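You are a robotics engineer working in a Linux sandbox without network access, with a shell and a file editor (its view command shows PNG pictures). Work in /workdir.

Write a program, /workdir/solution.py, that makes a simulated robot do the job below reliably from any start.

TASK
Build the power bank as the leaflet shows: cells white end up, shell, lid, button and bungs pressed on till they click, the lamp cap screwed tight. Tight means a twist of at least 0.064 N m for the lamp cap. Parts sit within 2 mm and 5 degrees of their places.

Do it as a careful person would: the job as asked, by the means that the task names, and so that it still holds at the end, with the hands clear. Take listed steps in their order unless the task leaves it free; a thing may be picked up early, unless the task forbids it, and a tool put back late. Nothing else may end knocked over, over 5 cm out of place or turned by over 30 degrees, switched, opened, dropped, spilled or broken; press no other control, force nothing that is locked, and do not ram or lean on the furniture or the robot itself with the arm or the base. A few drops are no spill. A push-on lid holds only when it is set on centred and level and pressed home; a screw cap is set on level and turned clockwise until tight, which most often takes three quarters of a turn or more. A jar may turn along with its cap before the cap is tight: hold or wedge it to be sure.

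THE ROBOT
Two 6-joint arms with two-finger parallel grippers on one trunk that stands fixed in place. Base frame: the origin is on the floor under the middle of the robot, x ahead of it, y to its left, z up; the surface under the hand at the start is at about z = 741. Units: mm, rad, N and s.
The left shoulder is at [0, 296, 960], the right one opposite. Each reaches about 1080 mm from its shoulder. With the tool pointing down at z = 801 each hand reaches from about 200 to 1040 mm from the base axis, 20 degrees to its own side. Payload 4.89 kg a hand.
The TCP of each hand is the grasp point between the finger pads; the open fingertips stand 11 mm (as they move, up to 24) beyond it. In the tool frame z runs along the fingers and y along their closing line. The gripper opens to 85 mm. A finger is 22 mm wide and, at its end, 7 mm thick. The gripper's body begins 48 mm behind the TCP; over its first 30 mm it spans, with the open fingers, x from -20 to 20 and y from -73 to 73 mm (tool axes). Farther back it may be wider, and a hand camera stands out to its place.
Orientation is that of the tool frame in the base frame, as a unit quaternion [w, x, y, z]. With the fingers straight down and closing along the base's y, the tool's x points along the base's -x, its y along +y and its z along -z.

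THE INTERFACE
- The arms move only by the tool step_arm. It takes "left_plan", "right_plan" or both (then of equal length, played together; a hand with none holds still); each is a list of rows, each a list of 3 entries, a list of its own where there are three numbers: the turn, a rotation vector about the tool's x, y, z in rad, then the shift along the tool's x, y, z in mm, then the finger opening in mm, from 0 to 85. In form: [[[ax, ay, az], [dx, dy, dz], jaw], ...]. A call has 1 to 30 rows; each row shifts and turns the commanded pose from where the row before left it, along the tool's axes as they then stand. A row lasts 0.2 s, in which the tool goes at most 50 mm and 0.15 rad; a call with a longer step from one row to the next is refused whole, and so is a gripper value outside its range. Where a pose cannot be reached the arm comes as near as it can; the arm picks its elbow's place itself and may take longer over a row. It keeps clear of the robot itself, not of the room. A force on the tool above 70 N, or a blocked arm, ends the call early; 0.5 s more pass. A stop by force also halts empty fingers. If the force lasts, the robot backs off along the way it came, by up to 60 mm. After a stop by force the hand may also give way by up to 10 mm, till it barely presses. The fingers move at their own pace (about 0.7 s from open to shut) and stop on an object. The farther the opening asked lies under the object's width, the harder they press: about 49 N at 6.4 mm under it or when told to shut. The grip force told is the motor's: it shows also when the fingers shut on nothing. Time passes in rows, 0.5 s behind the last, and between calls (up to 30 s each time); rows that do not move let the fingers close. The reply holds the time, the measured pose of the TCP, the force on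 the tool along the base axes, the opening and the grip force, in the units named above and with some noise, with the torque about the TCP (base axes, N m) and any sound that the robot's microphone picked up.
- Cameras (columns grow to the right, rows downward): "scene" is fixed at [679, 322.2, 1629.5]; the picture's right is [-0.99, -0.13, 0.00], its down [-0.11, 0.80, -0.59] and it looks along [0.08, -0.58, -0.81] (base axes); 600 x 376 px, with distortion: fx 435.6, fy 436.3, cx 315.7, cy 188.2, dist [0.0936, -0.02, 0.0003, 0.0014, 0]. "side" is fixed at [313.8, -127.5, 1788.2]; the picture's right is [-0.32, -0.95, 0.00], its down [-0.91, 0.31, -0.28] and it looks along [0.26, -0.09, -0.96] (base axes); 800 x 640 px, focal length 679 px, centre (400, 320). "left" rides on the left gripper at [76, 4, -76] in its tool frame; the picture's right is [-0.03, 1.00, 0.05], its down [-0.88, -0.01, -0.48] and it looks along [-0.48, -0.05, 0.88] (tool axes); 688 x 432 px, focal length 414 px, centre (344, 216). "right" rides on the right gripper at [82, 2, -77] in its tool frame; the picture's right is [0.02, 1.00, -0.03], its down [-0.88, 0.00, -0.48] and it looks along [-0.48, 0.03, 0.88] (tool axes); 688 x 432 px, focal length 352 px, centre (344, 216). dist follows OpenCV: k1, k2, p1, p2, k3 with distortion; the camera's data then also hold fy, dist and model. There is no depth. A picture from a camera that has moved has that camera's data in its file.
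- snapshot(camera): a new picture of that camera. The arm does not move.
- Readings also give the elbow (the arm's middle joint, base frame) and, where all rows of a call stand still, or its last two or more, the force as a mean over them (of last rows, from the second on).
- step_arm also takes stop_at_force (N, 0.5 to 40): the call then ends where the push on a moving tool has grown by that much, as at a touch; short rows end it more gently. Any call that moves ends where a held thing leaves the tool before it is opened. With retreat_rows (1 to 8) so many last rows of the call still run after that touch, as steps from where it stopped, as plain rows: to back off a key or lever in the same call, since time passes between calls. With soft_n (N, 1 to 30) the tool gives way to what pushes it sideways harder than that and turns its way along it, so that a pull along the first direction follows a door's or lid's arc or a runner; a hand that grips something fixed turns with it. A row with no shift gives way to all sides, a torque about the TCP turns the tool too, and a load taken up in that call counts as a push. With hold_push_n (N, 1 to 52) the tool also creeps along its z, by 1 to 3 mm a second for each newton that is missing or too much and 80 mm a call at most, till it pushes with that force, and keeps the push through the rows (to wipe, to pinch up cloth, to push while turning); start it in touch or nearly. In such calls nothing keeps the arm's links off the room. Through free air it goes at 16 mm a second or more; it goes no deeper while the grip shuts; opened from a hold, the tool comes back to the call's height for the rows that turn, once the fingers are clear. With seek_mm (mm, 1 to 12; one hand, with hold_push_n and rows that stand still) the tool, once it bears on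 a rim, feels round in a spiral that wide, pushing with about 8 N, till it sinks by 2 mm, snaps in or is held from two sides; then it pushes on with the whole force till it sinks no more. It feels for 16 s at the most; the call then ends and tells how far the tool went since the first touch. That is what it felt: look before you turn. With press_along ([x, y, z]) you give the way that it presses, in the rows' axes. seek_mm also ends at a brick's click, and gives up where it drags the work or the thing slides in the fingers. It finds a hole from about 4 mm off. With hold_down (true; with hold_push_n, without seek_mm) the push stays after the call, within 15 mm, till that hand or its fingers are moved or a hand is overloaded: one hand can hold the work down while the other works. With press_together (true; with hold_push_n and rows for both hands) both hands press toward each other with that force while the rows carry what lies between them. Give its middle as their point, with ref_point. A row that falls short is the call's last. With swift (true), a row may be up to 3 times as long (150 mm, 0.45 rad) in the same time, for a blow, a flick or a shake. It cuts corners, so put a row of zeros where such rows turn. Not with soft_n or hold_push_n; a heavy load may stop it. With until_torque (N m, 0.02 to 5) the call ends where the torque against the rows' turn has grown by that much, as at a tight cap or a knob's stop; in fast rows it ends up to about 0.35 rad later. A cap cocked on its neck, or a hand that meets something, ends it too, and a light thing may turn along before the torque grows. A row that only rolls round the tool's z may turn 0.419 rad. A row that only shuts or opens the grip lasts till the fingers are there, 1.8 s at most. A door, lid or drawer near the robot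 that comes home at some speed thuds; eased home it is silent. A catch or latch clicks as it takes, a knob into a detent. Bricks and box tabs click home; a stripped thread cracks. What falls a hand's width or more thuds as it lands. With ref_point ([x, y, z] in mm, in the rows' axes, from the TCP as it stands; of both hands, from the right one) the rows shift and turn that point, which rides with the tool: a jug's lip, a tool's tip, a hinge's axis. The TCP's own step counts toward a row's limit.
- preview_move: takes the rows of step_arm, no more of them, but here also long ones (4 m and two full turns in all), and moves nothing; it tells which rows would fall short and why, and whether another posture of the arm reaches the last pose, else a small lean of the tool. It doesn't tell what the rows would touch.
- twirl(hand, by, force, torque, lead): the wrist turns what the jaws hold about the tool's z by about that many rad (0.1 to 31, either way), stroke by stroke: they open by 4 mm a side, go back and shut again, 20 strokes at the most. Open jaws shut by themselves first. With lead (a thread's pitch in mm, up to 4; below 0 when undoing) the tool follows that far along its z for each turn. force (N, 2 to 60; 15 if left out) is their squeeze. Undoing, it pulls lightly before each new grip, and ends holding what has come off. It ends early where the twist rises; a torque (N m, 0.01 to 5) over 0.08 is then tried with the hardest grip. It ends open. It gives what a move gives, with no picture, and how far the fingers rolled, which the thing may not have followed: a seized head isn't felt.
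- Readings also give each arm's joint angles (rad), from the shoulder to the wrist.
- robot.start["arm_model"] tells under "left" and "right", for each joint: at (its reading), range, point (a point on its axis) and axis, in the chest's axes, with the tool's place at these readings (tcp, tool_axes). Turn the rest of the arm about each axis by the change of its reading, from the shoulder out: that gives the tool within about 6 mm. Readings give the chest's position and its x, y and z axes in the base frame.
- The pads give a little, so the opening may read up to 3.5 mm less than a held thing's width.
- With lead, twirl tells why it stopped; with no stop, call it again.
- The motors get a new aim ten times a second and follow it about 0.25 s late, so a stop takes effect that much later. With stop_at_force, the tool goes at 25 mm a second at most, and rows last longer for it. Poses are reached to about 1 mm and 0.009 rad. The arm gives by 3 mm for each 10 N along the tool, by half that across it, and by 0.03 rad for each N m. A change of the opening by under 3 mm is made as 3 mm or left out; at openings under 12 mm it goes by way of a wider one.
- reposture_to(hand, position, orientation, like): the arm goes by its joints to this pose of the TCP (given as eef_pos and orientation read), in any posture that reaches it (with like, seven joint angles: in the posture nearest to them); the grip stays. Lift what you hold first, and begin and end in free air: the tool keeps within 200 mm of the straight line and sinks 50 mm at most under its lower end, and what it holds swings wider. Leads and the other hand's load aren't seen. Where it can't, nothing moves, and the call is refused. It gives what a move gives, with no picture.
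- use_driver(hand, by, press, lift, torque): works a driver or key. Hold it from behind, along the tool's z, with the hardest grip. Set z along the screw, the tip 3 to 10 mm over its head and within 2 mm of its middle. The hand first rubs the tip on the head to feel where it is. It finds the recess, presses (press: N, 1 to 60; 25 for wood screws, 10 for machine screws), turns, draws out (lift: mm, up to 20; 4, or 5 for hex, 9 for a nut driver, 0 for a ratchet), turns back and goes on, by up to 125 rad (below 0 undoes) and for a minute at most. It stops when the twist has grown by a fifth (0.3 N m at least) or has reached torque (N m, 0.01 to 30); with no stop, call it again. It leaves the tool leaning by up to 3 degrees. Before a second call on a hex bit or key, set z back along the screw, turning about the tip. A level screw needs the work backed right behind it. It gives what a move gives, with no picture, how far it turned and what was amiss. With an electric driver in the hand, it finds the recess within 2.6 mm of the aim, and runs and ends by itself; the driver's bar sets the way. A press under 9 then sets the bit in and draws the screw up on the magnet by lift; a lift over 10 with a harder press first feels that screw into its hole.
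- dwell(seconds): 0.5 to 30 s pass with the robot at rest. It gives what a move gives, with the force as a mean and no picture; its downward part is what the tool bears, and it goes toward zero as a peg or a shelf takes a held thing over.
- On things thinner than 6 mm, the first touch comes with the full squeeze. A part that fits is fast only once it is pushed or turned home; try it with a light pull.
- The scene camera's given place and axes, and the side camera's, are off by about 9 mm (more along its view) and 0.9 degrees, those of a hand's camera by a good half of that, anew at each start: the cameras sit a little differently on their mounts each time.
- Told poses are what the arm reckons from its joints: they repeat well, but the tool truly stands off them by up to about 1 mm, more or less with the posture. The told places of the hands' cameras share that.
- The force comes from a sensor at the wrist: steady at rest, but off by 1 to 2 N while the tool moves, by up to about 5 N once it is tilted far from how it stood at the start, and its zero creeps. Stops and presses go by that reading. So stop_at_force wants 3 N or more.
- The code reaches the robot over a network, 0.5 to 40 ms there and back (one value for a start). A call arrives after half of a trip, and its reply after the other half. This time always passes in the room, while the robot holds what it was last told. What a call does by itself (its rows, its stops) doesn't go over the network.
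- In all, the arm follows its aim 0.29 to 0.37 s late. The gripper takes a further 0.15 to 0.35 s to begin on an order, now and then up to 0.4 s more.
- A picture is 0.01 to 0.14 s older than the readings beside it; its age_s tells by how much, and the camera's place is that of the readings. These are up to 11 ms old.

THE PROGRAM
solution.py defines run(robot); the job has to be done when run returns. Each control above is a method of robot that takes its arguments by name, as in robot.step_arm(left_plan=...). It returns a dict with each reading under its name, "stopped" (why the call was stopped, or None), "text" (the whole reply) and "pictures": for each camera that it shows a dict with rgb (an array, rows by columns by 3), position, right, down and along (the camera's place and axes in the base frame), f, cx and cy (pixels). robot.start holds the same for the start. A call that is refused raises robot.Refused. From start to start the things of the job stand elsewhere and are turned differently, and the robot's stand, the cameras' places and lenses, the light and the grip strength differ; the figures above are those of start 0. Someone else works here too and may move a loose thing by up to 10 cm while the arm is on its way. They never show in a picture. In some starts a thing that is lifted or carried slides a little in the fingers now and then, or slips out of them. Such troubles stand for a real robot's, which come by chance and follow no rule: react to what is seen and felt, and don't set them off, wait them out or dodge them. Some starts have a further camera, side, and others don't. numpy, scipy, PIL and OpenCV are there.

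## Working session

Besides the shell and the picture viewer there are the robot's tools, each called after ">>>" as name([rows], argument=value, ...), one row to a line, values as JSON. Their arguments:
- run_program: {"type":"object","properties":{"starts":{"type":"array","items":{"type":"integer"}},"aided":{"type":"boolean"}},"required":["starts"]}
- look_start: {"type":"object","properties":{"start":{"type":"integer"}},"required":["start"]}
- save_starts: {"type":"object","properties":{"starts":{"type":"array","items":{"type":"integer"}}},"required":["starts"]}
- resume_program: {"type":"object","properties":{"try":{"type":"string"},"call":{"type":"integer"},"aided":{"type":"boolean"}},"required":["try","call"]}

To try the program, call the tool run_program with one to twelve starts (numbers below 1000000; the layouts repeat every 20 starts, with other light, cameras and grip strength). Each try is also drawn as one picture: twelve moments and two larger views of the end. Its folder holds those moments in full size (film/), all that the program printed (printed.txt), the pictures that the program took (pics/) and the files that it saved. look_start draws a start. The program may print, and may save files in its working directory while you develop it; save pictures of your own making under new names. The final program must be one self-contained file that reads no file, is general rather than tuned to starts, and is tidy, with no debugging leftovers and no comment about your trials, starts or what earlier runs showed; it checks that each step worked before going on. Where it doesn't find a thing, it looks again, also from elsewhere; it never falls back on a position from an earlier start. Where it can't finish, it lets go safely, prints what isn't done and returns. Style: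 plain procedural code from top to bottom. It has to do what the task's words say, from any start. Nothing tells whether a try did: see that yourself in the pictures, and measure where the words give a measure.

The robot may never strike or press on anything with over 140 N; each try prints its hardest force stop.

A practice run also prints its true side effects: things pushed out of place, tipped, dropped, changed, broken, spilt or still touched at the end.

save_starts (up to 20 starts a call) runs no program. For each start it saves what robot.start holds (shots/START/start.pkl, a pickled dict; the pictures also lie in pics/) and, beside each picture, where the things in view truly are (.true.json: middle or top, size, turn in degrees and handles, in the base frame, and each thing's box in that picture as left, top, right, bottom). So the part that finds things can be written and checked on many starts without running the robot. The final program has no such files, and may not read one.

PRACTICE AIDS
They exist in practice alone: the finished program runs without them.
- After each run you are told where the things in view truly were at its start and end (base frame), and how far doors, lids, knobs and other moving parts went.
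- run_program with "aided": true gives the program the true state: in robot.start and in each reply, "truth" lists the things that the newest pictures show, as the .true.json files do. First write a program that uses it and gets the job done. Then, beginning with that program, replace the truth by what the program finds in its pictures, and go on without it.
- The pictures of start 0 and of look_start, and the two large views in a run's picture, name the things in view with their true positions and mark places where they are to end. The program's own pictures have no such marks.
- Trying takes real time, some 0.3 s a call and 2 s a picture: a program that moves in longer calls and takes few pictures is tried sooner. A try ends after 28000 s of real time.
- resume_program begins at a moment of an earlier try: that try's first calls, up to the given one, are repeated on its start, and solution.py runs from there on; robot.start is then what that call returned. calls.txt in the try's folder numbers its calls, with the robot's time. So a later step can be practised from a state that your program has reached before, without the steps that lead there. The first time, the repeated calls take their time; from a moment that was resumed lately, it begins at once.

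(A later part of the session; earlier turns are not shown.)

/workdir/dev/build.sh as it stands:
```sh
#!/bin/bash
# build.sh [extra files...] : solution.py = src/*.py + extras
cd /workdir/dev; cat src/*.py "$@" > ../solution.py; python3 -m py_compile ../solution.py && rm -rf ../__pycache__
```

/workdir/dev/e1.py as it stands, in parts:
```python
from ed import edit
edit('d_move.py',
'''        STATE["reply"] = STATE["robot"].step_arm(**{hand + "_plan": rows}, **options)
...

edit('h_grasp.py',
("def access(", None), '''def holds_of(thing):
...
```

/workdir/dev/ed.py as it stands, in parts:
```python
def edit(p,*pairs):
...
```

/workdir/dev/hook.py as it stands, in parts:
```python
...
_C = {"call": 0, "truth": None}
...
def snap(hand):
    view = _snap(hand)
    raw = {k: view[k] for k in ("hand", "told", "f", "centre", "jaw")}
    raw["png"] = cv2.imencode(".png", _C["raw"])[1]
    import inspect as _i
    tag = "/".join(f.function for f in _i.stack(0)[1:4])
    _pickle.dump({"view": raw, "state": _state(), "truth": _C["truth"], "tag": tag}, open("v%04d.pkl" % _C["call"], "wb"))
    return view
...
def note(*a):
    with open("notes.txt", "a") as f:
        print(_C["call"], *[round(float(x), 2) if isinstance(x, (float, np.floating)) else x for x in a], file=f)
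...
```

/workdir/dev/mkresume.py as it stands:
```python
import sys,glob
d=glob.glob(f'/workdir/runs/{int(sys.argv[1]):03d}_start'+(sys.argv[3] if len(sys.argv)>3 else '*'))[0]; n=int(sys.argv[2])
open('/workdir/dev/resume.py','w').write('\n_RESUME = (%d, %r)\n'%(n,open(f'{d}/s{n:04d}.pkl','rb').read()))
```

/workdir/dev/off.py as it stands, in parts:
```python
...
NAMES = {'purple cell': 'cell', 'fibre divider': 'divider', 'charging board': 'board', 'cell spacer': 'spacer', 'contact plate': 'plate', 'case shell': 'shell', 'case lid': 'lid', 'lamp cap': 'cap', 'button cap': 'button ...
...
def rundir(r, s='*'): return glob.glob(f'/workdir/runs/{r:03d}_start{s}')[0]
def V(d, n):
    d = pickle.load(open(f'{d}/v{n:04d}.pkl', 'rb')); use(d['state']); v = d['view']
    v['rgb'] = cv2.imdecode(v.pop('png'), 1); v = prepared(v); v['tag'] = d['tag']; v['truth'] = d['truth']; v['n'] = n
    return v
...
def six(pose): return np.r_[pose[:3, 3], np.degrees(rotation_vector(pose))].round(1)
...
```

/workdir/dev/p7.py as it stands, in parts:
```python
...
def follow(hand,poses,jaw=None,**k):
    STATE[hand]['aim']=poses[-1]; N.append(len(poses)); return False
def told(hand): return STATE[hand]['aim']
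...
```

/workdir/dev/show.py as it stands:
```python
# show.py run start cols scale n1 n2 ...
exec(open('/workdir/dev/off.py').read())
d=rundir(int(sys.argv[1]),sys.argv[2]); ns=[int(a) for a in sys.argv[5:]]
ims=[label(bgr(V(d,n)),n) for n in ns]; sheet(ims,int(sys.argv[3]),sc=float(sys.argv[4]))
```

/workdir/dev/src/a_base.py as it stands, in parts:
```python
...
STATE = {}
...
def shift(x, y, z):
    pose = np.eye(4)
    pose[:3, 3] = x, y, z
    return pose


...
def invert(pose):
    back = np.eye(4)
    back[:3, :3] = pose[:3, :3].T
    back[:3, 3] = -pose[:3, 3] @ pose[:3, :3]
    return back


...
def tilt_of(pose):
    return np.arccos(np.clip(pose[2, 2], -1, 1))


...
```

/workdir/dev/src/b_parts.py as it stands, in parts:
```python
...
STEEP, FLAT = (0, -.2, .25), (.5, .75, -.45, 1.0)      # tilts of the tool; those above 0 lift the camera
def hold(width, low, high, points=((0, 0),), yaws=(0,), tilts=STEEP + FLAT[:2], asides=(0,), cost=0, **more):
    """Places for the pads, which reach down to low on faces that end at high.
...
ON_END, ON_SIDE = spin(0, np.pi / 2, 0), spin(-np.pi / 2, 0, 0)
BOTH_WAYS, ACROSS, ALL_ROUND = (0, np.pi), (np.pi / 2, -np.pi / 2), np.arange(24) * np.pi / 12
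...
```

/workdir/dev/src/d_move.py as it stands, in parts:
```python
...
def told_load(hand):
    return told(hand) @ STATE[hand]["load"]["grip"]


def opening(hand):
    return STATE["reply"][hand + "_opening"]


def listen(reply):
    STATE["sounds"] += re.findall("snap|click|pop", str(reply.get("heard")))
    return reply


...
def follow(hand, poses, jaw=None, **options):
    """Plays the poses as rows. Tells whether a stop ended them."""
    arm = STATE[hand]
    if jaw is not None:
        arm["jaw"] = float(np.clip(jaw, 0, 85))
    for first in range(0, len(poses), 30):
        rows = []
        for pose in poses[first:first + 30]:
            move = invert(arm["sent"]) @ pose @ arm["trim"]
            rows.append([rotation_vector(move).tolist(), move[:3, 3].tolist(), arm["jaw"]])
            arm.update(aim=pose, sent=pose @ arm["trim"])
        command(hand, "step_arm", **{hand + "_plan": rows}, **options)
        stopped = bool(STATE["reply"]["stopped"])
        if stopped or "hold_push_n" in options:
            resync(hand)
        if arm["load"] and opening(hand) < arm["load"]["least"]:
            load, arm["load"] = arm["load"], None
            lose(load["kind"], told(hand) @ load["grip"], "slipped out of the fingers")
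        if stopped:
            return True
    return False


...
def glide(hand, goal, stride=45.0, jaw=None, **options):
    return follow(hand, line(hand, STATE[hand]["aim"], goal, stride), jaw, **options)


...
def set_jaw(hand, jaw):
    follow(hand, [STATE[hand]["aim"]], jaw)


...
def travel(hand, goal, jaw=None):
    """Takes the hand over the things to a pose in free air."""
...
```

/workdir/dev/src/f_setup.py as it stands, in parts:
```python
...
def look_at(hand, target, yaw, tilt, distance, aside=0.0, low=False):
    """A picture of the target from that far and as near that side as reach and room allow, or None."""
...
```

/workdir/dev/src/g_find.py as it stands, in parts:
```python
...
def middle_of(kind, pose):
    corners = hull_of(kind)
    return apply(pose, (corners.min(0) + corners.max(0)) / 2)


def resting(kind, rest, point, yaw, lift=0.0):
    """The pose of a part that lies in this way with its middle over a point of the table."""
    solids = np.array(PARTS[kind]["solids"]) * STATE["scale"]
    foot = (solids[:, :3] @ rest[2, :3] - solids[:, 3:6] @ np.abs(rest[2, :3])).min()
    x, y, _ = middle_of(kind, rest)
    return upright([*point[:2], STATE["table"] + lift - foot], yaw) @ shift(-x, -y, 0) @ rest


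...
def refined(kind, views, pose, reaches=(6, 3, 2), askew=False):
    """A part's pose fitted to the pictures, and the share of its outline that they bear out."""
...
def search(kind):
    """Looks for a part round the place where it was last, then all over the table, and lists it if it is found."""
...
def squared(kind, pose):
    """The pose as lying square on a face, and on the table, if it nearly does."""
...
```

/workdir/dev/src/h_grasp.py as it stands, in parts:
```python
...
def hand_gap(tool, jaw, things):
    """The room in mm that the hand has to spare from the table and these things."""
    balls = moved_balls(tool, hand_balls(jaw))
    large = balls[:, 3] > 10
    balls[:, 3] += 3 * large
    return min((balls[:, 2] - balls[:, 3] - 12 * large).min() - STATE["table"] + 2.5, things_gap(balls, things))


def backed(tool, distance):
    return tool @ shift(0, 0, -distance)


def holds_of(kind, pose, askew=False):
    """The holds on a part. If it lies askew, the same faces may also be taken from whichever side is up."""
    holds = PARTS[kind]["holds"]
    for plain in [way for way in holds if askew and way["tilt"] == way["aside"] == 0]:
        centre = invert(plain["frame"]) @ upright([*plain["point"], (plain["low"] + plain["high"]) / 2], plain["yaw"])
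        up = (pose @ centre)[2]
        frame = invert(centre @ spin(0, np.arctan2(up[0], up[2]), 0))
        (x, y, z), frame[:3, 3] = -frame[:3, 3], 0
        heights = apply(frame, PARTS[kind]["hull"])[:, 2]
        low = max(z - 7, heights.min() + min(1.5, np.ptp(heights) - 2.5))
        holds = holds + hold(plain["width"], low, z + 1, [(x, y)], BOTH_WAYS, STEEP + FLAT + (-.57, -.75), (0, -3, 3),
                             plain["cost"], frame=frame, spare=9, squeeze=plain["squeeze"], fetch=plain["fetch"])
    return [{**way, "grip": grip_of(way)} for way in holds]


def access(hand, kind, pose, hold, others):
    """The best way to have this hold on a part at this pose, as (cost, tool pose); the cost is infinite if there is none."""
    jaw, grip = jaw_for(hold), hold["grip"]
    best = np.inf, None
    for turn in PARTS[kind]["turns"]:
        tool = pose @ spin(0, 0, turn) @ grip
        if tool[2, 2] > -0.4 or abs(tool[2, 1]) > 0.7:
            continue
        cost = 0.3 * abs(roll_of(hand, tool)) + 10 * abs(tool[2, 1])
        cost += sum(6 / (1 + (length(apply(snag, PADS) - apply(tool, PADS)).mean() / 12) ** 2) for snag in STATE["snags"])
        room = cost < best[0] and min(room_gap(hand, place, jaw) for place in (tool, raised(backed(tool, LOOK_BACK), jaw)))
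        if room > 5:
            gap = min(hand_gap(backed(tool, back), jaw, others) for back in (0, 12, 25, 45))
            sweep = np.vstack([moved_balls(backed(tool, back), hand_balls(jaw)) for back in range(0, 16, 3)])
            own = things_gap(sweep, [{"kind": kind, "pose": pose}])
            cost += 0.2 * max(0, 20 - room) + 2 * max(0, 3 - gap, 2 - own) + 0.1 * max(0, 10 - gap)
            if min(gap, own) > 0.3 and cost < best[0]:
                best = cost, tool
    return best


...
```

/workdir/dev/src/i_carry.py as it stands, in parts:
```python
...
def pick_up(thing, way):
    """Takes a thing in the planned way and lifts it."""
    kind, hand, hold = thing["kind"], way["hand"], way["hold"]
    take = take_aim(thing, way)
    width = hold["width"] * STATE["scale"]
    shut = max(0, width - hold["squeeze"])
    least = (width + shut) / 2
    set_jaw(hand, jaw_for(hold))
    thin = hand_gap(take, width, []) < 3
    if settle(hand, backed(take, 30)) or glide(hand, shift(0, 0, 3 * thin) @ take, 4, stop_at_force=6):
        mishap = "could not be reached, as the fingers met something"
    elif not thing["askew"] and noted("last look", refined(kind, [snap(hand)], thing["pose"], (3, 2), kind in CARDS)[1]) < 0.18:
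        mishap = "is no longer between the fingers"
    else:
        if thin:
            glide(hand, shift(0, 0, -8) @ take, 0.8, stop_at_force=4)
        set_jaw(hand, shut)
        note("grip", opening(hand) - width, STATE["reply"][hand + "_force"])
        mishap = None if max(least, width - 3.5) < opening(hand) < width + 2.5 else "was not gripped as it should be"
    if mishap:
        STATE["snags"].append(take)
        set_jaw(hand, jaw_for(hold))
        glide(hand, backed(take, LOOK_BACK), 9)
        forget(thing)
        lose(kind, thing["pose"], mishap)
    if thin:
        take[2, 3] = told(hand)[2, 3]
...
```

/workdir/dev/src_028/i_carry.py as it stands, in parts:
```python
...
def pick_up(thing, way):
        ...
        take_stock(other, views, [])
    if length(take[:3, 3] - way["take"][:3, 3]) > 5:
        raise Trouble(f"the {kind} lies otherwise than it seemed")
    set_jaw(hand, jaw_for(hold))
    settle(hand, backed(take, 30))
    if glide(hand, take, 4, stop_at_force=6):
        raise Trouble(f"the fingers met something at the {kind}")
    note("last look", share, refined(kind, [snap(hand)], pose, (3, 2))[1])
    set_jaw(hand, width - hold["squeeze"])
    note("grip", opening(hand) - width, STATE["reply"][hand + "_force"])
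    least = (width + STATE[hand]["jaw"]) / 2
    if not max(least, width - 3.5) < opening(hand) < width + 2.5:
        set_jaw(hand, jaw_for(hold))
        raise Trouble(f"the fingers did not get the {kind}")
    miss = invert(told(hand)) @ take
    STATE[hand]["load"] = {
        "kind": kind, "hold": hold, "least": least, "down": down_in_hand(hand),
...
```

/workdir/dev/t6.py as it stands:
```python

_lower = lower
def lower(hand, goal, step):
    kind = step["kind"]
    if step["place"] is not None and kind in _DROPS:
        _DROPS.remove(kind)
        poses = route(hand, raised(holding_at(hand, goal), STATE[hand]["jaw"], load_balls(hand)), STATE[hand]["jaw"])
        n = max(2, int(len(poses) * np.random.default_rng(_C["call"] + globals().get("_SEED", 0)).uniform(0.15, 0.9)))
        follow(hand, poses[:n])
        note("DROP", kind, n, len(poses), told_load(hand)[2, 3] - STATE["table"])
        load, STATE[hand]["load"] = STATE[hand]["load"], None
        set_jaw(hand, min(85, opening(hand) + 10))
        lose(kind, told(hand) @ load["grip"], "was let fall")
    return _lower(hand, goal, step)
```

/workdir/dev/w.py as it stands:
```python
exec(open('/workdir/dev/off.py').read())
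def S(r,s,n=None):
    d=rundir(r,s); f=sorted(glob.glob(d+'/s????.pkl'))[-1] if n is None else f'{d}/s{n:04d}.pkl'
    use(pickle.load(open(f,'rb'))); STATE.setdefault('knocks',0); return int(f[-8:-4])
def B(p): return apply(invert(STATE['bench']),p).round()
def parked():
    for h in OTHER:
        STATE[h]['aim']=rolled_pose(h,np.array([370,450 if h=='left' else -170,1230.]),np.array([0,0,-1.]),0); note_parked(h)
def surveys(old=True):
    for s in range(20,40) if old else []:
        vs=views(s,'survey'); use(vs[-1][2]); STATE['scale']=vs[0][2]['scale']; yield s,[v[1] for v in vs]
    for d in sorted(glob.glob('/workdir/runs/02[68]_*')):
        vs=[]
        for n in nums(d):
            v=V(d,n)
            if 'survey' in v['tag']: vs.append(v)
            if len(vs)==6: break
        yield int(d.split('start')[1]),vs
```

```bash
cd /workdir/dev; sed -n '/^30[89] /p;/^31[01] /p;/^34[1-3] /p;/^37[1-5] /p;/^43[5-7] /p;/^39[9] /p;/^40[01] /p' ../runs/040_start104/log.txt | cut -c1-200
```

```text
308 step_ r {'stop_at_force': 6} 581.8 [761.0, -155.3, 753.6] F [0.2, -0.2, 0.6] M [0.03, 0.01, 0.01] o 73.3 0.1 
309 step_ r {'stop_at_force': 4} 584.5 [760.9, -155.2, 747.9] F [-0.7, -1.1, 2.0] M [0.13, -0.13, -0.01] o 73.3 0.5 stopped in row 11 (right hand): the force on the tool changed by as much as was aske
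310 step_ r  585.8 [761.1, -154.8, 751.2] F [-1.2, -0.6, 6.8] M [0.04, 0.05, 0.02] o 62.8 16.2 
311 step_ r  586.9 [761.2, -155.5, 753.9] F [-0.4, -0.2, 0.3] M [0.05, -0.07, 0.0] o 61.2 0.0 stopped in row 2 (right hand): the held thing left the tool; the commanded pose is now the measured one
341 step_ r {'stop_at_force': 6} 677.0 [759.0, -161.1, 754.0] F [0.7, -0.6, 0.9] M [0.09, 0.11, 0.01] o 72.2 0.1 
342 step_ r {'stop_at_force': 4} 679.9 [758.9, -161.0, 748.2] F [0.2, -0.7, 0.4] M [0.12, 0.02, 0.01] o 72.5 0.5 stopped in row 12 (right hand): the force on the tool changed by as much as was asked; 
343 step_ r  682.3 [758.7, -160.8, 752.1] F [0.7, 0.3, 1.5] M [0.0, 0.08, 0.0] o 61.6 0.2 stopped in row 1 (right hand): the held thing left the tool; the commanded pose is now the measured one
371 step_ r {'stop_at_force': 6} 769.0 [755.3, -173.7, 755.3] F [0.6, -0.1, 0.8] M [0.02, 0.07, 0.02] o 72.5 0.1 
372 step_ r {'stop_at_force': 4} 771.7 [755.4, -173.5, 750.2] F [0.1, -0.4, 1.5] M [0.0, 0.03, 0.02] o 72.5 0.4 stopped in row 11 (right hand): the force on the tool changed by as much as was asked; t
373 step_ r  773.0 [755.7, -173.4, 753.5] F [-1.7, -0.7, 6.9] M [0.09, 0.04, -0.01] o 62.8 16.3 
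374 step_ r  774.9 [755.8, -173.5, 778.4] F [0.1, -0.3, -0.8] M [0.04, 0.06, 0.03] o 62.8 16.6 
375 step_ r  777.4 [660.3, -150.5, 863.8] F [0.7, -0.6, 0.0] M [0.06, 0.1, 0.0] o 61.6 1.1 stopped in row 10 (right hand): the held thing left the tool; the commanded pose is now the measured one
399 step_ r {'stop_at_force': 6} 857.9 [700.3, -197.7, 834.4] F [0.7, -0.4, 1.4] M [0.04, 0.12, 0.03] o 52.3 0.1 
400 step_ r  859.4 [700.4, -197.8, 835.0] F [0.1, 0.5, 3.7] M [-0.15, 0.02, 0.02] o 42.5 18.2 
401 step_ r  861.1 [700.1, -197.9, 859.5] F [0.3, 0.9, -0.4] M [-0.09, 0.05, 0.01] o 42.5 18.2 
435 step_ r {'stop_at_force': 6} 960.6 [441.8, -116.6, 757.6] F [0.3, 0.0, 0.7] M [0.0, 0.04, 0.01] o 52.3 0.2 
436 step_ r {'stop_at_force': 4} 962.9 [442.1, -116.1, 753.2] F [0.0, -0.9, 1.0] M [0.14, -0.02, 0.01] o 52.3 0.1 stopped in row 9 (right hand): the force on the tool changed by as much as was asked; 
437 step_ r  964.5 [441.8, -115.8, 756.7] F [0.7, -0.7, 0.6] M [0.11, 0.11, -0.01] o 41.0 0.1 stopped in row 1 (right hand): the held thing left the tool; the commanded pose is now the measured one
```

```bash
cd /workdir/dev; ls ../runs/040_start104/s0* | xargs -n1 basename | tr '\n' ' '; cat > t7.py <<'E'

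def resumed():
    hand = "right"
    for tilt, push, squeeze in _SETS:
        snap(hand)
        t = [t for t in _C["truth"] if "divider" in t["name"]]
        if not t:
            look_at(hand, np.array([463, -108, 733.]), 0, 0.2, 300); t = [t for t in _C["truth"] if "divider" in t["name"]]
        t = t[0]
        view = look_at(hand, np.array(t["centre"]), 0, 0.2, 250, low=True)
        pose = max((refined("divider", [view], resting("divider", ON_END, t["centre"], yaw), askew=True) for yaw in np.arange(0, 3.14, 0.15)), key=lambda r: r[1])[0]
        pose = squared("divider", pose)
        ways = [(access(hand, "divider", pose, h, []), h) for h in holds_of("divider", pose, True) if h["tilt"] == tilt and h["aside"] == 0 and h["width"] == 42 and not h["fetch"]]
        (cost, take), h = min(ways, key=lambda w: w[0][0])
        width = 42 * STATE["scale"]
        travel(hand, backed(take, 30), width + 7)
        glide(hand, shift(0, 0, 3) @ take, 4)
        glide(hand, shift(0, 0, -8) @ take, 0.8, stop_at_force=4)
        z0 = told(hand)[2, 3]
        glide(hand, shift(0, 0, -push) @ STATE[hand]["aim"], 2)
        set_jaw(hand, width - squeeze)
        a = (opening(hand), STATE["reply"]["right_force"][2], STATE["reply"]["right_grasp_force"], told(hand)[2, 3] - z0)
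        glide(hand, shift(0, 0, 12) @ take, 2)
        b = STATE["reply"]["right_grasp_force"]
        aim = STATE[hand]["aim"]
        follow(hand, [shift(x, 0, 0) @ aim for x in (20, 40, 20, 0) * 4])
        c = STATE["reply"]["right_grasp_force"]
        snap(hand)
        t = [(t["centre"][2], t["tilt"], t["size"]) for t in _C["truth"] if "divider" in t["name"]]
        note("try", tilt, push, squeeze, "|", *a, "|", b, c, t)
        glide(hand, shift(0, 0, 3) @ take, 3)
        set_jaw(hand, width + 9)
        glide(hand, backed(take, 60), 15)
E
python3 mkresume.py 40 409 104 && echo "_SETS=[(0,1,1.5),(0,4,1.5),(0,9,1.5),(0,9,2.5),(0,14,2.5),(.25,4,1.5),(.25,9,2.5),(.75,1,1.5),(.75,4,1.5),(.75,9,2.5),(1.0,1,1.5),(1.0,4,1.5),(1.0,9,2.5)]" >> resume.py && ./build.sh t7.py hook.py resume.py
```

```text
s0278.pkl s0312.pkl s0346.pkl s0376.pkl s0410.pkl Traceback (most recent call last):
  File "/workdir/dev/mkresume.py", line 3, in <module>
    open('/workdir/dev/resume.py','w').write('\n_RESUME = (%d, %r)\n'%(n,open(f'{d}/s{n:04d}.pkl','rb').read()))
                                                                         ~~~~^^^^^^^^^^^^^^^^^^^^^^^^^^
FileNotFoundError: [Errno 2] No such file or directory: '/workdir/runs/040_start104/s0409.pkl'
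```

```bash
cd /workdir/dev; python3 mkresume.py 40 410 104 && echo "_SETS=[(0,1,1.5),(0,4,1.5),(0,9,1.5),(0,9,2.5),(0,14,2.5),(.25,4,1.5),(.25,9,2.5),(.75,1,1.5),(.75,4,1.5),(.75,9,2.5),(1.0,1,1.5),(1.0,4,1.5),(1.0,9,2.5)]" >> resume.py && ./build.sh t7.py hook.py resume.py
```

```text
(no output)
```

>>> resume_program(try="040_start104", call=410, aided=true)

```text
start 104: the program ran to its end; ended at 1208 s after 182 calls; force stops 0; side effects: none; picture: runs/041_start104/film.png
truly, at the start (base frame, mm): purple cell middle [702.0, 195.0, 765.0], turned 48.0 degrees; purple cell middle [816.0, 47.0, 765.0], turned 61.0 degrees; purple cell middle [553.0, 37.0, 769.0], turned 29.0 degrees; purple cell middle [748.0, 104.0, 765.0], turned -115.0 degrees; purple cell middle [543.0, -3.0, 769.0], turned 179.0 degrees; purple cell middle [584.0, -13.0, 769.0], turned -139.0 degrees; purple cell middle [585.0, -202.0, 765.0], turned 175.0 degrees; purple cell middle [748.0, -178.0, 765.0], turned -99.0 degrees; fibre divider middle [710.0, 27.0, 768.0], turned -90.0 degrees; charging board middle [710.0, -18.0, 773.0], turned -90.0 degrees; cell spacer middle [540.0, -275.0, 740.0], turned -4.0 degrees; contact plate middle [820.0, -119.0, 747.0], turned 80.0 degrees; case shell middle [800.0, -462.0, 773.0], turned -97.0 degrees; case lid middle [860.0, 145.0, 740.0], turned 17.0 degrees; lamp cap middle [632.0, -356.0, 740.0], turned -64.0 degrees; button cap middle [578.0, -551.0, 737.0], turned -121.0 degrees
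truly, at the end (base frame, mm): purple cell middle [671.0, -172.0, 777.0], turned 90.0 degrees; purple cell middle [696.0, -198.0, 777.0], turned -16.0 degrees; purple cell middle [700.0, -122.0, 777.0], turned -3.0 degrees; purple cell middle [673.0, -146.0, 777.0], turned -72.0 degrees; purple cell middle [673.0, -121.0, 777.0], turned 162.0 degrees; purple cell middle [698.0, -147.0, 777.0], turned 144.0 degrees; purple cell middle [697.0, -172.0, 777.0], turned 113.0 degrees; purple cell middle [670.0, -198.0, 777.0], turned -41.0 degrees; fibre divider middle [467.0, -124.0, 733.0], turned 22.0 degrees; charging board middle [710.0, -18.0, 773.0], turned -90.0 degrees; cell spacer middle [540.0, -275.0, 740.0], turned -4.0 degrees; contact plate middle [820.0, -119.0, 747.0], turned 80.0 degrees; case shell middle [800.0, -462.0, 773.0], turned -97.0 degrees; case lid middle [860.0, 145.0, 740.0], turned 17.0 degrees; lamp cap middle [632.0, -356.0, 740.0], turned -64.0 degrees; button cap middle [578.0, -551.0, 737.0], turned -121.0 degrees
```

```bash
cd /workdir/dev; cut -c1-150 ../runs/041_start104/notes.txt | head -70
```

```text
421 try 0 1 1.5 | 42.1 7.0 1.2 1.7 | 0.1 0.1 [(733.0, 90, [2.0, 43.0, 63.0])]
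435 try 0 4 1.5 | 42.1 14.5 5.0 1.6 | 0.0 0.1 [(733.0, 90, [2.0, 43.0, 63.0])]
449 try 0 9 1.5 | 41.3 25.9 11.3 1.4 | 0.1 0.0 [(733.0, 90, [2.0, 43.0, 63.0])]
463 try 0 9 2.5 | 42.1 29.5 10.8 1.0 | 0.1 0.2 [(733.0, 90, [2.0, 43.0, 63.0])]
477 try 0 14 2.5 | 41.3 39.1 16.3 1.2 | 0.1 0.4 [(733.0, 90, [2.0, 43.0, 63.0])]
491 try 0.25 4 1.5 | 42.9 1.2 5.1 0.9 | 5.4 4.8 [(745.0, 90, [2.0, 43.0, 63.0])]
505 try 0.25 9 2.5 | 42.9 26.6 17.5 1.0 | 17.3 17.2 [(746.0, 90, [2.0, 43.0, 63.0])]
519 try 0.75 1 1.5 | 51.5 1.8 0.1 -0.2 | 0.5 0.1 [(733.0, 90, [2.0, 43.0, 63.0])]
533 try 0.75 4 1.5 | 42.9 13.9 8.5 1.0 | 7.5 7.4 [(745.0, 91, [2.0, 43.0, 63.0])]
547 try 0.75 9 2.5 | 42.9 28.0 16.6 0.7 | 16.9 16.7 [(745.0, 90, [2.0, 43.0, 63.0])]
561 try 1.0 1 1.5 | 42.9 5.9 16.6 0.6 | 16.8 16.4 [(745.0, 90, [2.0, 43.0, 63.0])]
575 try 1.0 4 1.5 | 42.9 14.1 6.0 0.7 | 16.6 17.0 [(745.0, 90, [2.0, 43.0, 63.0])]
589 try 1.0 9 2.5 | 42.9 30.3 17.3 0.1 | 16.7 16.9 [(744.0, 90, [2.0, 43.0, 63.0])]
```

```bash
cd /workdir/dev; python3 - <<'E'
from ed import edit
edit('h_grasp.py','''        holds = holds + hold(plain["width"], low, z + 1, [(x, y)], BOTH_WAYS, STEEP + FLAT + (-.57, -.75), (0, -3, 3),
                             plain["cost"], frame=frame, spare=9, squeeze=plain["squeeze"], fetch=plain["fetch"])
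''','''        tilts = FLAT + (-.57, -.75) + (STEEP if np.ptp(heights) > 2.5 else (.3, -.3))   # only a pad's corner holds a card
        holds = holds + hold(plain["width"], low, z + 1, [(x, y)], BOTH_WAYS, tilts, (0, -3, 3), plain["cost"],
                             frame=frame, spare=9, squeeze=plain["squeeze"], fetch=plain["fetch"])
''')
edit('i_carry.py','''        if thin:
            glide(hand, shift(0, 0, -8) @ take, 0.8, stop_at_force=4)
''','''        if thin and glide(hand, shift(0, 0, -8) @ take, 0.8, stop_at_force=4):
            glide(hand, shift(0, 0, -6) @ STATE[hand]["aim"], 2)
''')
E
grep -n "thin" src/i_carry.py; python3 mkresume.py 38 278 104 && echo "_DROPS=['board']; _STEPS=2; GOES=6" >> resume.py && ./build.sh t6.py hook.py resume.py
```

```text
16:def take_aim(thing, way):
17:    """Has a close look at a thing. Returns the tool's pose for the planned hold on it."""
18:    kind, hand = thing["kind"], way["hand"]
21:    pose, _ = refined(kind, views, thing["pose"], (10, 5, 3, 2), thing["askew"])
22:    share = refined(kind, views[-1:], pose, (2,), thing["askew"])[1]
23:    note(kind, hand, way["hold"]["tilt"], way["hold"]["aside"], "cost", way["cost"], "share", share, six(invert(thing["pose"]) @ pose), "z", pose[2, 3] - STATE["table"])
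24:    if share < (0.2 if thing["askew"] else 0.35):
25:        forget(thing)
26:        lose(kind, thing["pose"], "is not where it was seen")
27:    pose = squared(kind, pose) if thing["askew"] else pose
28:    take = pose @ invert(thing["pose"]) @ way["take"]
29:    thing["pose"] = pose
36:def pick_up(thing, way):
37:    """Takes a thing in the planned way and lifts it."""
38:    kind, hand, hold = thing["kind"], way["hand"], way["hold"]
39:    take = take_aim(thing, way)
44:    thin = hand_gap(take, width, []) < 3
45:    if settle(hand, backed(take, 30)) or glide(hand, shift(0, 0, 3 * thin) @ take, 4, stop_at_force=6):
46:        mishap = "could not be reached, as the fingers met something"
47:    elif not thing["askew"] and noted("last look", refined(kind, [snap(hand)], thing["pose"], (3, 2), kind in CARDS)[1]) < 0.18:
50:        if thin and glide(hand, shift(0, 0, -8) @ take, 0.8, stop_at_force=4):
59:        forget(thing)
60:        lose(kind, thing["pose"], mishap)
61:    if thin:
65:        "kind": kind, "hold": hold, "least": least, "down": down_in_hand(hand), "askew": thing["askew"],
68:    forget(thing)
125:    """Lowers the load to a goal, feeling round for it if it stands up on something. Tells whether it went in."""
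172:def free_places(thing):
173:    """Poses for a thing where a fresh picture shows bare table before the holder, each with a cost."""
174:    kind, bench = thing["kind"], STATE["bench"]
181:    paint(view, padded(thing, 6), bare, 1)
182:    for other in STATE["things"]:
183:        if other is not thing:
188:    rests = PARTS[kind]["rests"][:None if thing["askew"] or tilt_of(thing["pose"]) > 0.5 else 1]
191:        for yaw in (0,) if PARTS[kind]["turns"] is ALL_ROUND and not thing["askew"] else ALL_ROUND[::2]:
205:def fetch(thing):
206:    """Stands a thing on a free place, or else lays it so that this can be done next. Tells whether a hand got at it."""
207:    places = free_places(thing)
208:    goals = [[(pose, cost + more) for pose, more in releases(thing["kind"], place)[:None if thing["askew"] else 1]]
212:    way = plan(thing, standing, True)
215:            halfway = plan(thing, group, True)
216:            if halfway and halfway["cost"] < 25 and plan(thing, standing, True, group[0][0]):
218:    way = way or plan(thing, sum(lying, []), True)
220:        pick_up(thing, way)
```

>>> resume_program(try="038_start104", call=278, aided=true)

```text
start 104: the program ran to its end; ended at 1929 s after 864 calls; force stops 0; side effects: none; picture: runs/042_start104/film.png
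truly, at the start (base frame, mm): purple cell middle [702.0, 195.0, 765.0], turned 48.0 degrees; purple cell middle [816.0, 47.0, 765.0], turned 61.0 degrees; purple cell middle [553.0, 37.0, 769.0], turned 29.0 degrees; purple cell middle [748.0, 104.0, 765.0], turned -115.0 degrees; purple cell middle [543.0, -3.0, 769.0], turned 179.0 degrees; purple cell middle [584.0, -13.0, 769.0], turned -139.0 degrees; purple cell middle [585.0, -202.0, 765.0], turned 175.0 degrees; purple cell middle [748.0, -178.0, 765.0], turned -99.0 degrees; fibre divider middle [710.0, 27.0, 768.0], turned -90.0 degrees; charging board middle [710.0, -18.0, 773.0], turned -90.0 degrees; cell spacer middle [540.0, -275.0, 740.0], turned -4.0 degrees; contact plate middle [820.0, -119.0, 747.0], turned 80.0 degrees; case shell middle [800.0, -462.0, 773.0], turned -97.0 degrees; case lid middle [860.0, 145.0, 740.0], turned 17.0 degrees; lamp cap middle [632.0, -356.0, 740.0], turned -64.0 degrees; button cap middle [578.0, -551.0, 737.0], turned -121.0 degrees
truly, at the end (base frame, mm): purple cell middle [671.0, -172.0, 777.0], turned 90.0 degrees; purple cell middle [696.0, -198.0, 777.0], turned -16.0 degrees; purple cell middle [699.0, -122.0, 777.0], turned -3.0 degrees; purple cell middle [672.0, -146.0, 777.0], turned -72.0 degrees; purple cell middle [673.0, -121.0, 777.0], turned 162.0 degrees; purple cell middle [698.0, -147.0, 777.0], turned 144.0 degrees; purple cell middle [697.0, -172.0, 777.0], turned 113.0 degrees; purple cell middle [670.0, -198.0, 777.0], turned -42.0 degrees; fibre divider middle [682.0, -215.0, 776.0], turned 88.0 degrees; charging board middle [707.0, -29.0, 751.0], turned 89.0 degrees; cell spacer middle [540.0, -275.0, 740.0], turned -4.0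 degrees; contact plate middle [820.0, -119.0, 747.0], turned 80.0 degrees; case shell middle [800.0, -462.0, 773.0], turned -97.0 degrees; case lid middle [860.0, 145.0, 740.0], turned 17.0 degrees; lamp cap middle [632.0, -356.0, 740.0], turned -64.0 degrees; button cap middle [578.0, -551.0, 737.0], turned -121.0 degrees
the divider slipped out of the fingers
the board was let fall
the board does not go in
the board does not go in
the board does not go in
the board does not go in
the board does not go in
left: 9
```

```bash
cd /workdir/dev; cut -c1-130 ../runs/042_start104/notes.txt | grep -v -E "sighting|free| examined [a-z]* 0\.[1-4]" | head -70
```

```text
292 examined divider 0.91 0.77 [-55.6  79.3  -0.6] 89.58
298 divider right 0.3 0 cost 11.59 share 1.0 [-0.8 -0.6 -0.  -0.   0.9 -0.8] z 0.07
311 grip -0.57 [-1.2, 0.1, 18.4]
314 in hand 0.92 1.0 [0.1 0.2 0.9 1.2] 
317 down 0 0 -0.84 None
335 examined divider 0.93 0.87 [ -94.9 -234.    -0.5] 89.95
337 divider right 1.0 0 cost 11.45 share 1.0 [-2.2  0.3 -0.5  0.   0.6  0. ] z -1.26
348 grip -0.02 [0.8, 3.0, 1.6]
351 in hand 1.0 1.0 [-1.6  0.6  0.8  0.8] 
352 TROUBLE the divider slipped out of the fingers None None
368 examined divider 0.81 0.61 [38.3 -0.2 11.6] 3.83
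372 board right 0 0 cost 0.9 share 1.0 [ 0.4 -0.1  0.4  0.   0.   0.1] z 4.41
378 last look 0.5
379 grip 0.38 [0.7, -0.4, 0.6]
381 DROP board 5 17 78.01
382 TROUBLE the board was let fall None None
398 ends 0.02 -0.21 shares 0.8 0.74
398 examined board 0.81 0.81 [-113.5   16.2   19.3] 90.53
398 ends 0.02 0.04 shares 0.28 0.43
403 board left 1.0 0 cost 12.44 share 0.83 [-0.1 -0.6  0.3  0.   0.2  0.2] z 19.0
414 grip -1.52 [-1.8, 1.4, 2.9]
418 in hand 0.68 0.68 [ 0.6 -0.6  0.3 -0.4] 
422 down 0 0 15.64 None
425 in hand 0.71 0.71 [ 0.6 -0.1 -0.1 -0.9] 
427 down 0 0 14.96 None
434 down 0 1 14.68 None
439 down 0 -1 14.8 None
449 down 1 0 14.63 None
459 down -1 0 15.41 None
462 in hand 0.7 0.68 [ 0.  -0.  -0.  -0.6] 
471 down 0 0 14.63 None
475 down 1 1 14.06 None
483 down -1 -1 14.73 None
488 down 1 -1 13.94 None
498 down -1 1 15.04 None
507 down 2.2 0 13.62 None
517 down -2.2 0 15.38 None
524 down 0 2.2 11.3 None
528 down 0 -2.2 11.37 None
528 TROUBLE the board does not go in stopped in row 9 (left hand): the force on the tool changed by as much as was asked; the comm
532 in hand 0.67 0.67 [-0.   0.7  0.7 -0.1] 
538 down 0 0 0.42 None
557 ends 0.02 -0.21 shares 0.81 0.74
557 examined board 0.81 0.8 [-113.8   16.4   19.3] 90.82
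557 ends 0.02 0.05 shares 0.77 0.42
562 board left 1.0 0 cost 12.44 share 0.85 [-0.2 -0.5 -0.1  0.1  0.4  0.1] z 18.98
573 grip 0.38 [-1.0, 0.4, 0.2]
577 in hand 0.69 0.69 [ 0.7  0.1 -0.2 -0.3] 
582 down 0 0 9.04 None
585 in hand 0.69 0.69 [-0.3 -0.2  0.2  0.5] 
594 down 0 0 8.05 None
604 down 0 1 7.17 None
610 down 0 -1 7.81 None
614 down 1 0 8.82 None
624 down -1 0 6.9 None
627 in hand 0.75 0.75 [ 0.3 -0.1  0.3  1. ] 
636 down 0 0 8.14 None
646 down 1 1 9.46 None
650 down -1 -1 7.0 None
657 down 1 -1 12.21 None
665 down -1 1 5.41 None
670 down 2.2 0 12.39 None
673 down -2.2 0 5.35 None
676 down 0 2.2 12.27 None
686 down 0 -2.2 12.27 None
686 TROUBLE the board does not go in stopped in row 9 (left hand): the force on the tool changed by as much as was asked; the comm
689 in hand 0.69 0.69 [-0.  -0.   1.8  3.4] 
694 down 0 0 -0.26 None
715 ends -0.21 0.02 shares 0.74 0.81
715 examined board 0.8 0.81 [-114.4   16.4   19.3] 90.61
```

```bash
cd /workdir/dev; sed -n '/^35[1-2] /p;/^42[0-2] /p;/^58[0-2] /p;/^66[45] /p' ../runs/042_start104/log.txt | cut -c1-230; python3 show.py 42 104 3 0.62 351 403 418 577 627 689; python3 - <<'E'
exec(open('/workdir/dev/w.py').read())
d=rundir(42,104)
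for n in (351,418,425,462,577,585,627,689):
    v=V(d,n); h=v['hand']; L=STATE[h]['load']; k=L['kind']
    t=[t for t in v['truth'] if NAMES.get(t['name'])==k][0]
    p=invert(STATE[h]['reckoning'])@told_load(h)
    print(n,k,t['centre'],t['tilt'],t['yaw'],middle_of(k,p),np.degrees(tilt_of(p)).round(1), six(STATE[h]['reckoning']))
E
```

```text
352 step_ r {'stop_at_force': 8} 673.0 [682.4, -238.8, 825.5] F [0.0, 2.4, 1.6] M [-0.39, 0.05, 0.04] o 41.3 14.6 
420 step_ l  804.2 [683.0, -214.6, 830.2] F [-1.0, 0.5, 4.3] M [-0.09, -0.04, 0.03] o 41.0 46.6 
421 step_ l  805.1 [683.0, -214.6, 830.0] F [-1.0, 0.6, 4.1] M [-0.11, -0.06, 0.05] o 41.0 46.7 
422 step_ l {'stop_at_force': 8} 806.9 [683.0, -214.3, 829.9] F [-1.1, 1.3, 1.8] M [-0.09, -0.12, 0.09] o 41.0 47.1 stopped in row 6 (left hand): the force on the tool changed by as much as was asked; the commanded pose now lies o
580 step_ l  1042.6 [681.7, -216.9, 828.6] F [-0.5, 0.6, 0.1] M [-0.04, -0.08, 0.05] o 42.9 46.3 
581 step_ l  1043.5 [682.3, -215.9, 828.4] F [-1.1, 0.3, 0.0] M [-0.02, -0.16, 0.09] o 42.9 46.7 
582 step_ l {'stop_at_force': 8} 1046.2 [682.5, -216.8, 822.7] F [-0.7, -0.3, 1.6] M [0.01, -0.17, 0.05] o 42.9 46.9 stopped in row 11 (left hand): the force on the tool changed by as much as was asked; the commanded pose now lies
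664 step_ l  1149.9 [684.0, -216.7, 828.7] F [-1.2, 0.7, -0.5] M [-0.08, -0.18, 0.11] o 42.9 46.8 
665 step_ l {'stop_at_force': 8} 1153.2 [683.7, -217.4, 818.8] F [-0.7, -1.0, 0.7] M [0.0, -0.07, 0.11] o 42.9 46.3 stopped in row 14 (left hand): the force on the tool changed by as much as was asked; the commanded pose now lies 
351 divider [684.0, -217.0, 876.0] 178 88.0 [ 682.88 -215.81  876.32] 0.2 [0. 0. 0. 0. 0. 0.]
418 board [681.0, -236.0, 881.0] 1 89.0 [ 681.59 -234.5   883.89] 0.0 [ 0.5 -0.6 -1.7  0.   0.   0. ]
425 board [682.0, -236.0, 880.0] 1 89.0 [ 681.42 -233.92  882.99] 0.1 [ 0.5 -0.6 -1.7  0.   0.   0. ]
462 board [681.0, -237.0, 881.0] 1 89.0 [ 681.35 -235.12  882.47] 0.6 [ 0.5 -0.6 -1.7  0.   0.   0. ]
577 board [683.0, -235.0, 880.0] 1 88.0 [ 682.5  -233.33  883.22] 0.1 [ 0.5 -0.6 -1.7  0.   0.   0. ]
585 board [682.0, -235.0, 880.0] 1 89.0 [ 681.5  -232.56  882.84] 0.1 [ 0.5 -0.6 -1.7  0.   0.   0. ]
627 board [682.0, -234.0, 881.0] 2 89.0 [ 681.36 -232.62  883.93] 0.2 [ 0.5 -0.6 -1.7  0.   0.   0. ]
689 board [704.0, -26.0, 816.0] 93 84.0 [703.84 -24.94 817.76] 89.5 [ 0.5 -0.6 -1.7  0.   0.   0. ]
```

View /workdir/dev/v.png

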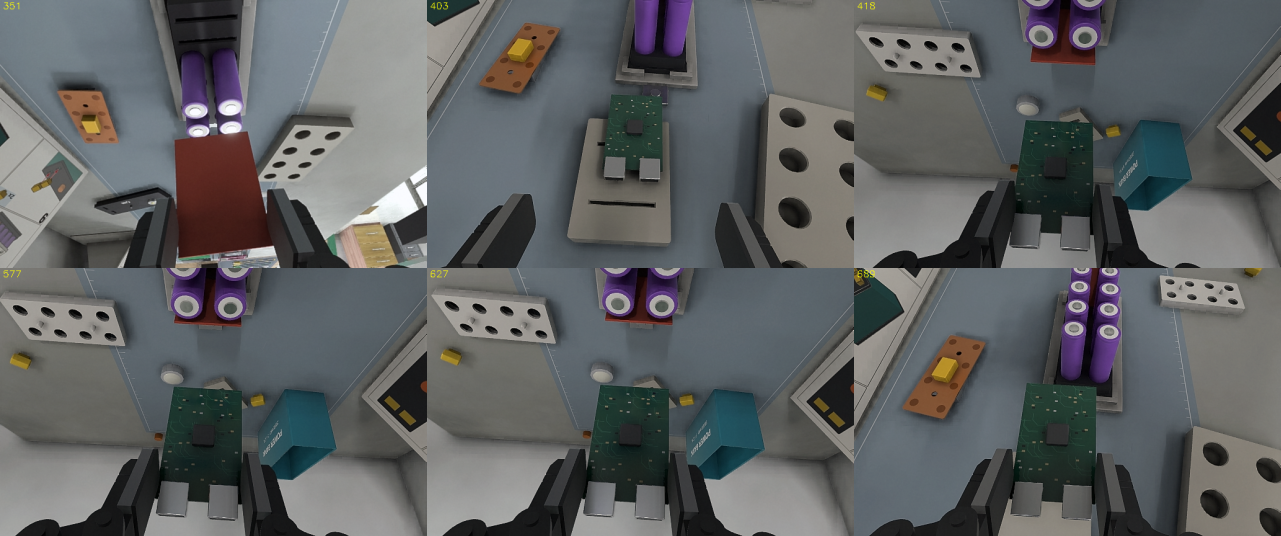

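```bash
cd /workdir/dev; python3 - <<'E'
from ed import edit
edit('h_grasp.py','''            gap = min(hand_gap(backed(tool, back), jaw, others) for back in (0, 12, 25, 45))
''','''            gap = min(hand_gap(tool, hold["width"] * STATE["scale"], others),
                      *[hand_gap(backed(tool, back), jaw, others) for back in (0, 12, 25, 45)])
''')
edit('d_move.py','''def listen(reply):''','''def grips(hand, hold):
    """Whether the fingers press on something of about this hold's width."""
    width = hold["width"] * STATE["scale"]
    return opening(hand) > max(width - 10, width / 2) and STATE["reply"][hand + "_grasp_force"] > 3.5


def listen(reply):''','''opening(hand) < arm["load"]["least"]:''','''not grips(hand, arm["load"]["hold"]):''')
edit('i_carry.py','''    shut = max(0, width - hold["squeeze"])
    least = (width + shut) / 2
''','','''set_jaw(hand, shut)''','''set_jaw(hand, width - hold["squeeze"])''',
'''if max(least, width - 3.5) < opening(hand) < width + 2.5 else''','''if grips(hand, hold) and -3.5 < opening(hand) - width < 2.5 else''',
'''"least": least, ''','')
E
grep -n least src/*.py | grep -v "least_squares\|#" | cut -c1-120; python3 - <<'E'
import glob,re
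# grasp force and opening while the divider is held
for d in sorted(glob.glob('/workdir/runs/0[23][81]_*')):
    try: N=open(d+'/notes.txt').read().split('\n'); L={int(l.split()[0]):l for l in open(d+'/log.txt')}
    except: continue
    for i,l in enumerate(N):
        if re.match(r'\d+ divider ',l):
            g=[x for x in N[i:i+4] if ' grip ' in x]
            if g:
                n=int(g[0].split()[0]); print(d[-9:],[re.search(r' o ([\d.]+ [\d.]+)',L[k]).group(1).split()[1] for k in range(n,n+7) if k in L])
E
```

```text
src/c_arm.py:113:    """The least distance from the balls to a box given by its corners in its own frame."""
src/d_move.py:138:    least = min(2.0, room_gap(hand, first, jaw, load), room_gap(hand, last, jaw, load)) - 2
src/d_move.py:143:        if all(room_gap(hand, pose, jaw, load) >= least for pose in across):
src/e_see.py:92:        masks = {name: ((hue - low) % 360 < high - low) & (saturation > least) & (saturation * value > 9
src/e_see.py:93:                 for name, (low, high, least) in PAINTS.items()}
src/g_find.py:54:    """The least distance from the balls to these things."""
src/g_find.py:55:    least = 99.0
src/g_find.py:58:        if (length(local) - balls[:, 3]).min() < 125 + least:
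src/g_find.py:64:            least = min(least, (length(np.maximum(both, 0)) + np.minimum(both.max(-1), 0) - balls[:, 3]
src/g_find.py:65:    return least
8_start83 ['17.4', '17.5', '17.1', '17.8', '16.9', '17.5']
8_start86 ['16.1', '16.1', '16.2', '16.0', '15.9', '15.8']
8_start87 ['18.4', '18.4', '17.9', '17.5', '17.4', '18.1']
8_start89 ['18.4', '18.8', '18.6', '19.1', '18.6', '18.5']
8_start90 ['17.1', '16.1', '16.7', '16.4', '16.5', '0.1']
8_start92 ['15.0', '15.6', '16.2', '15.9', '15.9', '15.7']
8_start93 ['16.4', '17.0', '16.6', '16.3', '16.4', '16.7']
8_start95 ['17.0', '16.9', '17.3', '17.5', '17.1', '17.5']
8_start98 ['16.2', '16.2', '16.6', '16.8', '16.1', '16.0']
8_start99 ['17.0', '17.4', '17.0', '17.2', '17.3', '17.2']
_start100 ['15.7', '16.0', '16.5', '16.3', '16.4', '16.5']
_start101 ['15.9', '15.9', '16.4', '16.7', '15.9', '16.4']
_start102 ['16.8', '16.1', '16.3', '16.4', '16.3', '0.1']
_start104 ['17.1', '16.9', '16.7', '17.2', '16.5', '16.8']
_start105 ['18.3', '18.0', '18.3', '18.3', '18.1', '18.2']
_start106 ['15.5', '16.2', '15.8', '16.7', '16.1', '15.8']
_start107 ['17.3', '17.4', '17.2', '17.2', '17.7', '17.2']
_start109 ['16.0', '15.2', '15.9', '15.8', '15.8', '15.3']
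_start110 ['17.5', '17.3', '17.6', '17.7', '17.3', '17.8']
_start111 ['16.4', '16.7', '16.2', '16.4', '16.3', '0.0']
_start114 ['17.3', '17.2', '17.5', '17.3', '17.1', '18.0']
_start116 ['16.1', '15.7', '15.5', '15.6', '16.0', '15.7']
_start104 ['16.6', '17.3', '16.6', '0.0', '0.1', '0.2']
```

```bash
cd /workdir/dev; python3 - <<'E'
import glob,re
n=0
for d in sorted(glob.glob('/workdir/runs/0[23][81]_*')):
    L=[(l.split()[0],*map(float,re.search(r' o ([\d.-]+) ([\d.-]+)',l).groups())) for l in open(d+'/log.txt')]
    G={l.split()[0] for l in open(d+'/notes.txt') if ' grip ' in l}
    for a,b,c in zip(L,L[1:],L[2:]):
        if b[2]<8 and c[2]>10 and abs(b[1]-c[1])<2: print(d[-9:],a,b,c)
        if b[0] in G and b[2]<14: print('G',d[-9:],b)
E
ls ../runs/042_start104/s03* | xargs -n1 basename; python3 mkresume.py 42 382 104 && echo "_DROPS=[]; _STEPS=1; GOES=4" >> resume.py && ./build.sh t6.py hook.py resume.py
```

```text
G 8_start95 ('367', 30.0, 0.1)
s0320.pkl
s0353.pkl
s0368.pkl
s0383.pklTraceback (most recent call last):
  File "/workdir/dev/mkresume.py", line 3, in <module>
    open('/workdir/dev/resume.py','w').write('\n_RESUME = (%d, %r)\n'%(n,open(f'{d}/s{n:04d}.pkl','rb').read()))
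                                                                         ~~~~^^^^^^^^^^^^^^^^^^^^^^^^^^
FileNotFoundError: [Errno 2] No such file or directory: '/workdir/runs/042_start104/s0382.pkl'
```

```bash
cd /workdir/dev; python3 mkresume.py 42 383 104 && echo "_DROPS=[]; _STEPS=1; GOES=4" >> resume.py && ./build.sh t6.py hook.py resume.py
```

```text
(no output)
```

>>> resume_program(try="042_start104", call=383, aided=true)

```text
start 104: the program ran to its end; ended at 921 s after 81 calls; force stops 0; side effects: none; picture: runs/043_start104/film.png
truly, at the start (base frame, mm): purple cell middle [702.0, 195.0, 765.0], turned 48.0 degrees; purple cell middle [816.0, 47.0, 765.0], turned 61.0 degrees; purple cell middle [553.0, 37.0, 769.0], turned 29.0 degrees; purple cell middle [748.0, 104.0, 765.0], turned -115.0 degrees; purple cell middle [543.0, -3.0, 769.0], turned 179.0 degrees; purple cell middle [584.0, -13.0, 769.0], turned -139.0 degrees; purple cell middle [585.0, -202.0, 765.0], turned 175.0 degrees; purple cell middle [748.0, -178.0, 765.0], turned -99.0 degrees; fibre divider middle [710.0, 27.0, 768.0], turned -90.0 degrees; charging board middle [710.0, -18.0, 773.0], turned -90.0 degrees; cell spacer middle [540.0, -275.0, 740.0], turned -4.0 degrees; contact plate middle [820.0, -119.0, 747.0], turned 80.0 degrees; case shell middle [800.0, -462.0, 773.0], turned -97.0 degrees; case lid middle [860.0, 145.0, 740.0], turned 17.0 degrees; lamp cap middle [632.0, -356.0, 740.0], turned -64.0 degrees; button cap middle [578.0, -551.0, 737.0], turned -121.0 degrees
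truly, at the end (base frame, mm): purple cell middle [671.0, -172.0, 777.0], turned 90.0 degrees; purple cell middle [696.0, -198.0, 777.0], turned -16.0 degrees; purple cell middle [700.0, -122.0, 777.0], turned -3.0 degrees; purple cell middle [673.0, -146.0, 777.0], turned -72.0 degrees; purple cell middle [673.0, -121.0, 777.0], turned 162.0 degrees; purple cell middle [698.0, -147.0, 777.0], turned 144.0 degrees; purple cell middle [697.0, -172.0, 777.0], turned 113.0 degrees; purple cell middle [671.0, -198.0, 777.0], turned -42.0 degrees; fibre divider middle [683.0, -218.0, 776.0], turned 88.0 degrees; charging board middle [682.0, -234.0, 781.0], turned -92.0 degrees; cell spacer middle [540.0, -275.0, 740.0], turned -4.0 degrees; contact plate middle [820.0, -119.0, 747.0], turned 80.0 degrees; case shell middle [800.0, -462.0, 773.0], turned -97.0 degrees; case lid middle [860.0, 145.0, 740.0], turned 17.0 degrees; lamp cap middle [632.0, -356.0, 740.0], turned -64.0 degrees; button cap middle [578.0, -551.0, 737.0], turned -121.0 degrees
left: 8
```

```bash
cd /workdir/dev; cut -c1-130 ../runs/043_start104/notes.txt | grep -v -E "sighting|ends|free| examined [a-z]* 0\.[1-4]" | head -50
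```

```text
398 examined board 0.79 0.81 [-113.6   16.3   19.4] 90.71
404 board right 0 0 cost 1.17 share 0.81 [ 2.1 -0.2  0.2 -0.  -2.   1.1] z 21.04
409 grip -1.52 [0.6, -1.0, 4.0]
412 in hand 0.55 0.56 [0.2 0.7 7.9 7. ] 
421 down 0 0 -1.3 None
439 examined board 0.85 0.78 [ -47.1 -268.3    3.4] 90.4
441 board right 1.0 0 cost 10.65 share 0.82 [ 0.5  0.2  0.7  0.1 -0.5 -0.1] z 4.04
447 grip 0.38 [0.2, -3.8, -1.2]
450 in hand 0.38 0.38 [12.7  0.4 14.9  2.6] 
456 down 0 0 -7.25 None
462 SEEN board 0.54 [-0.1  0.1 -0.3 -0.  -1.1 -0.3]
```

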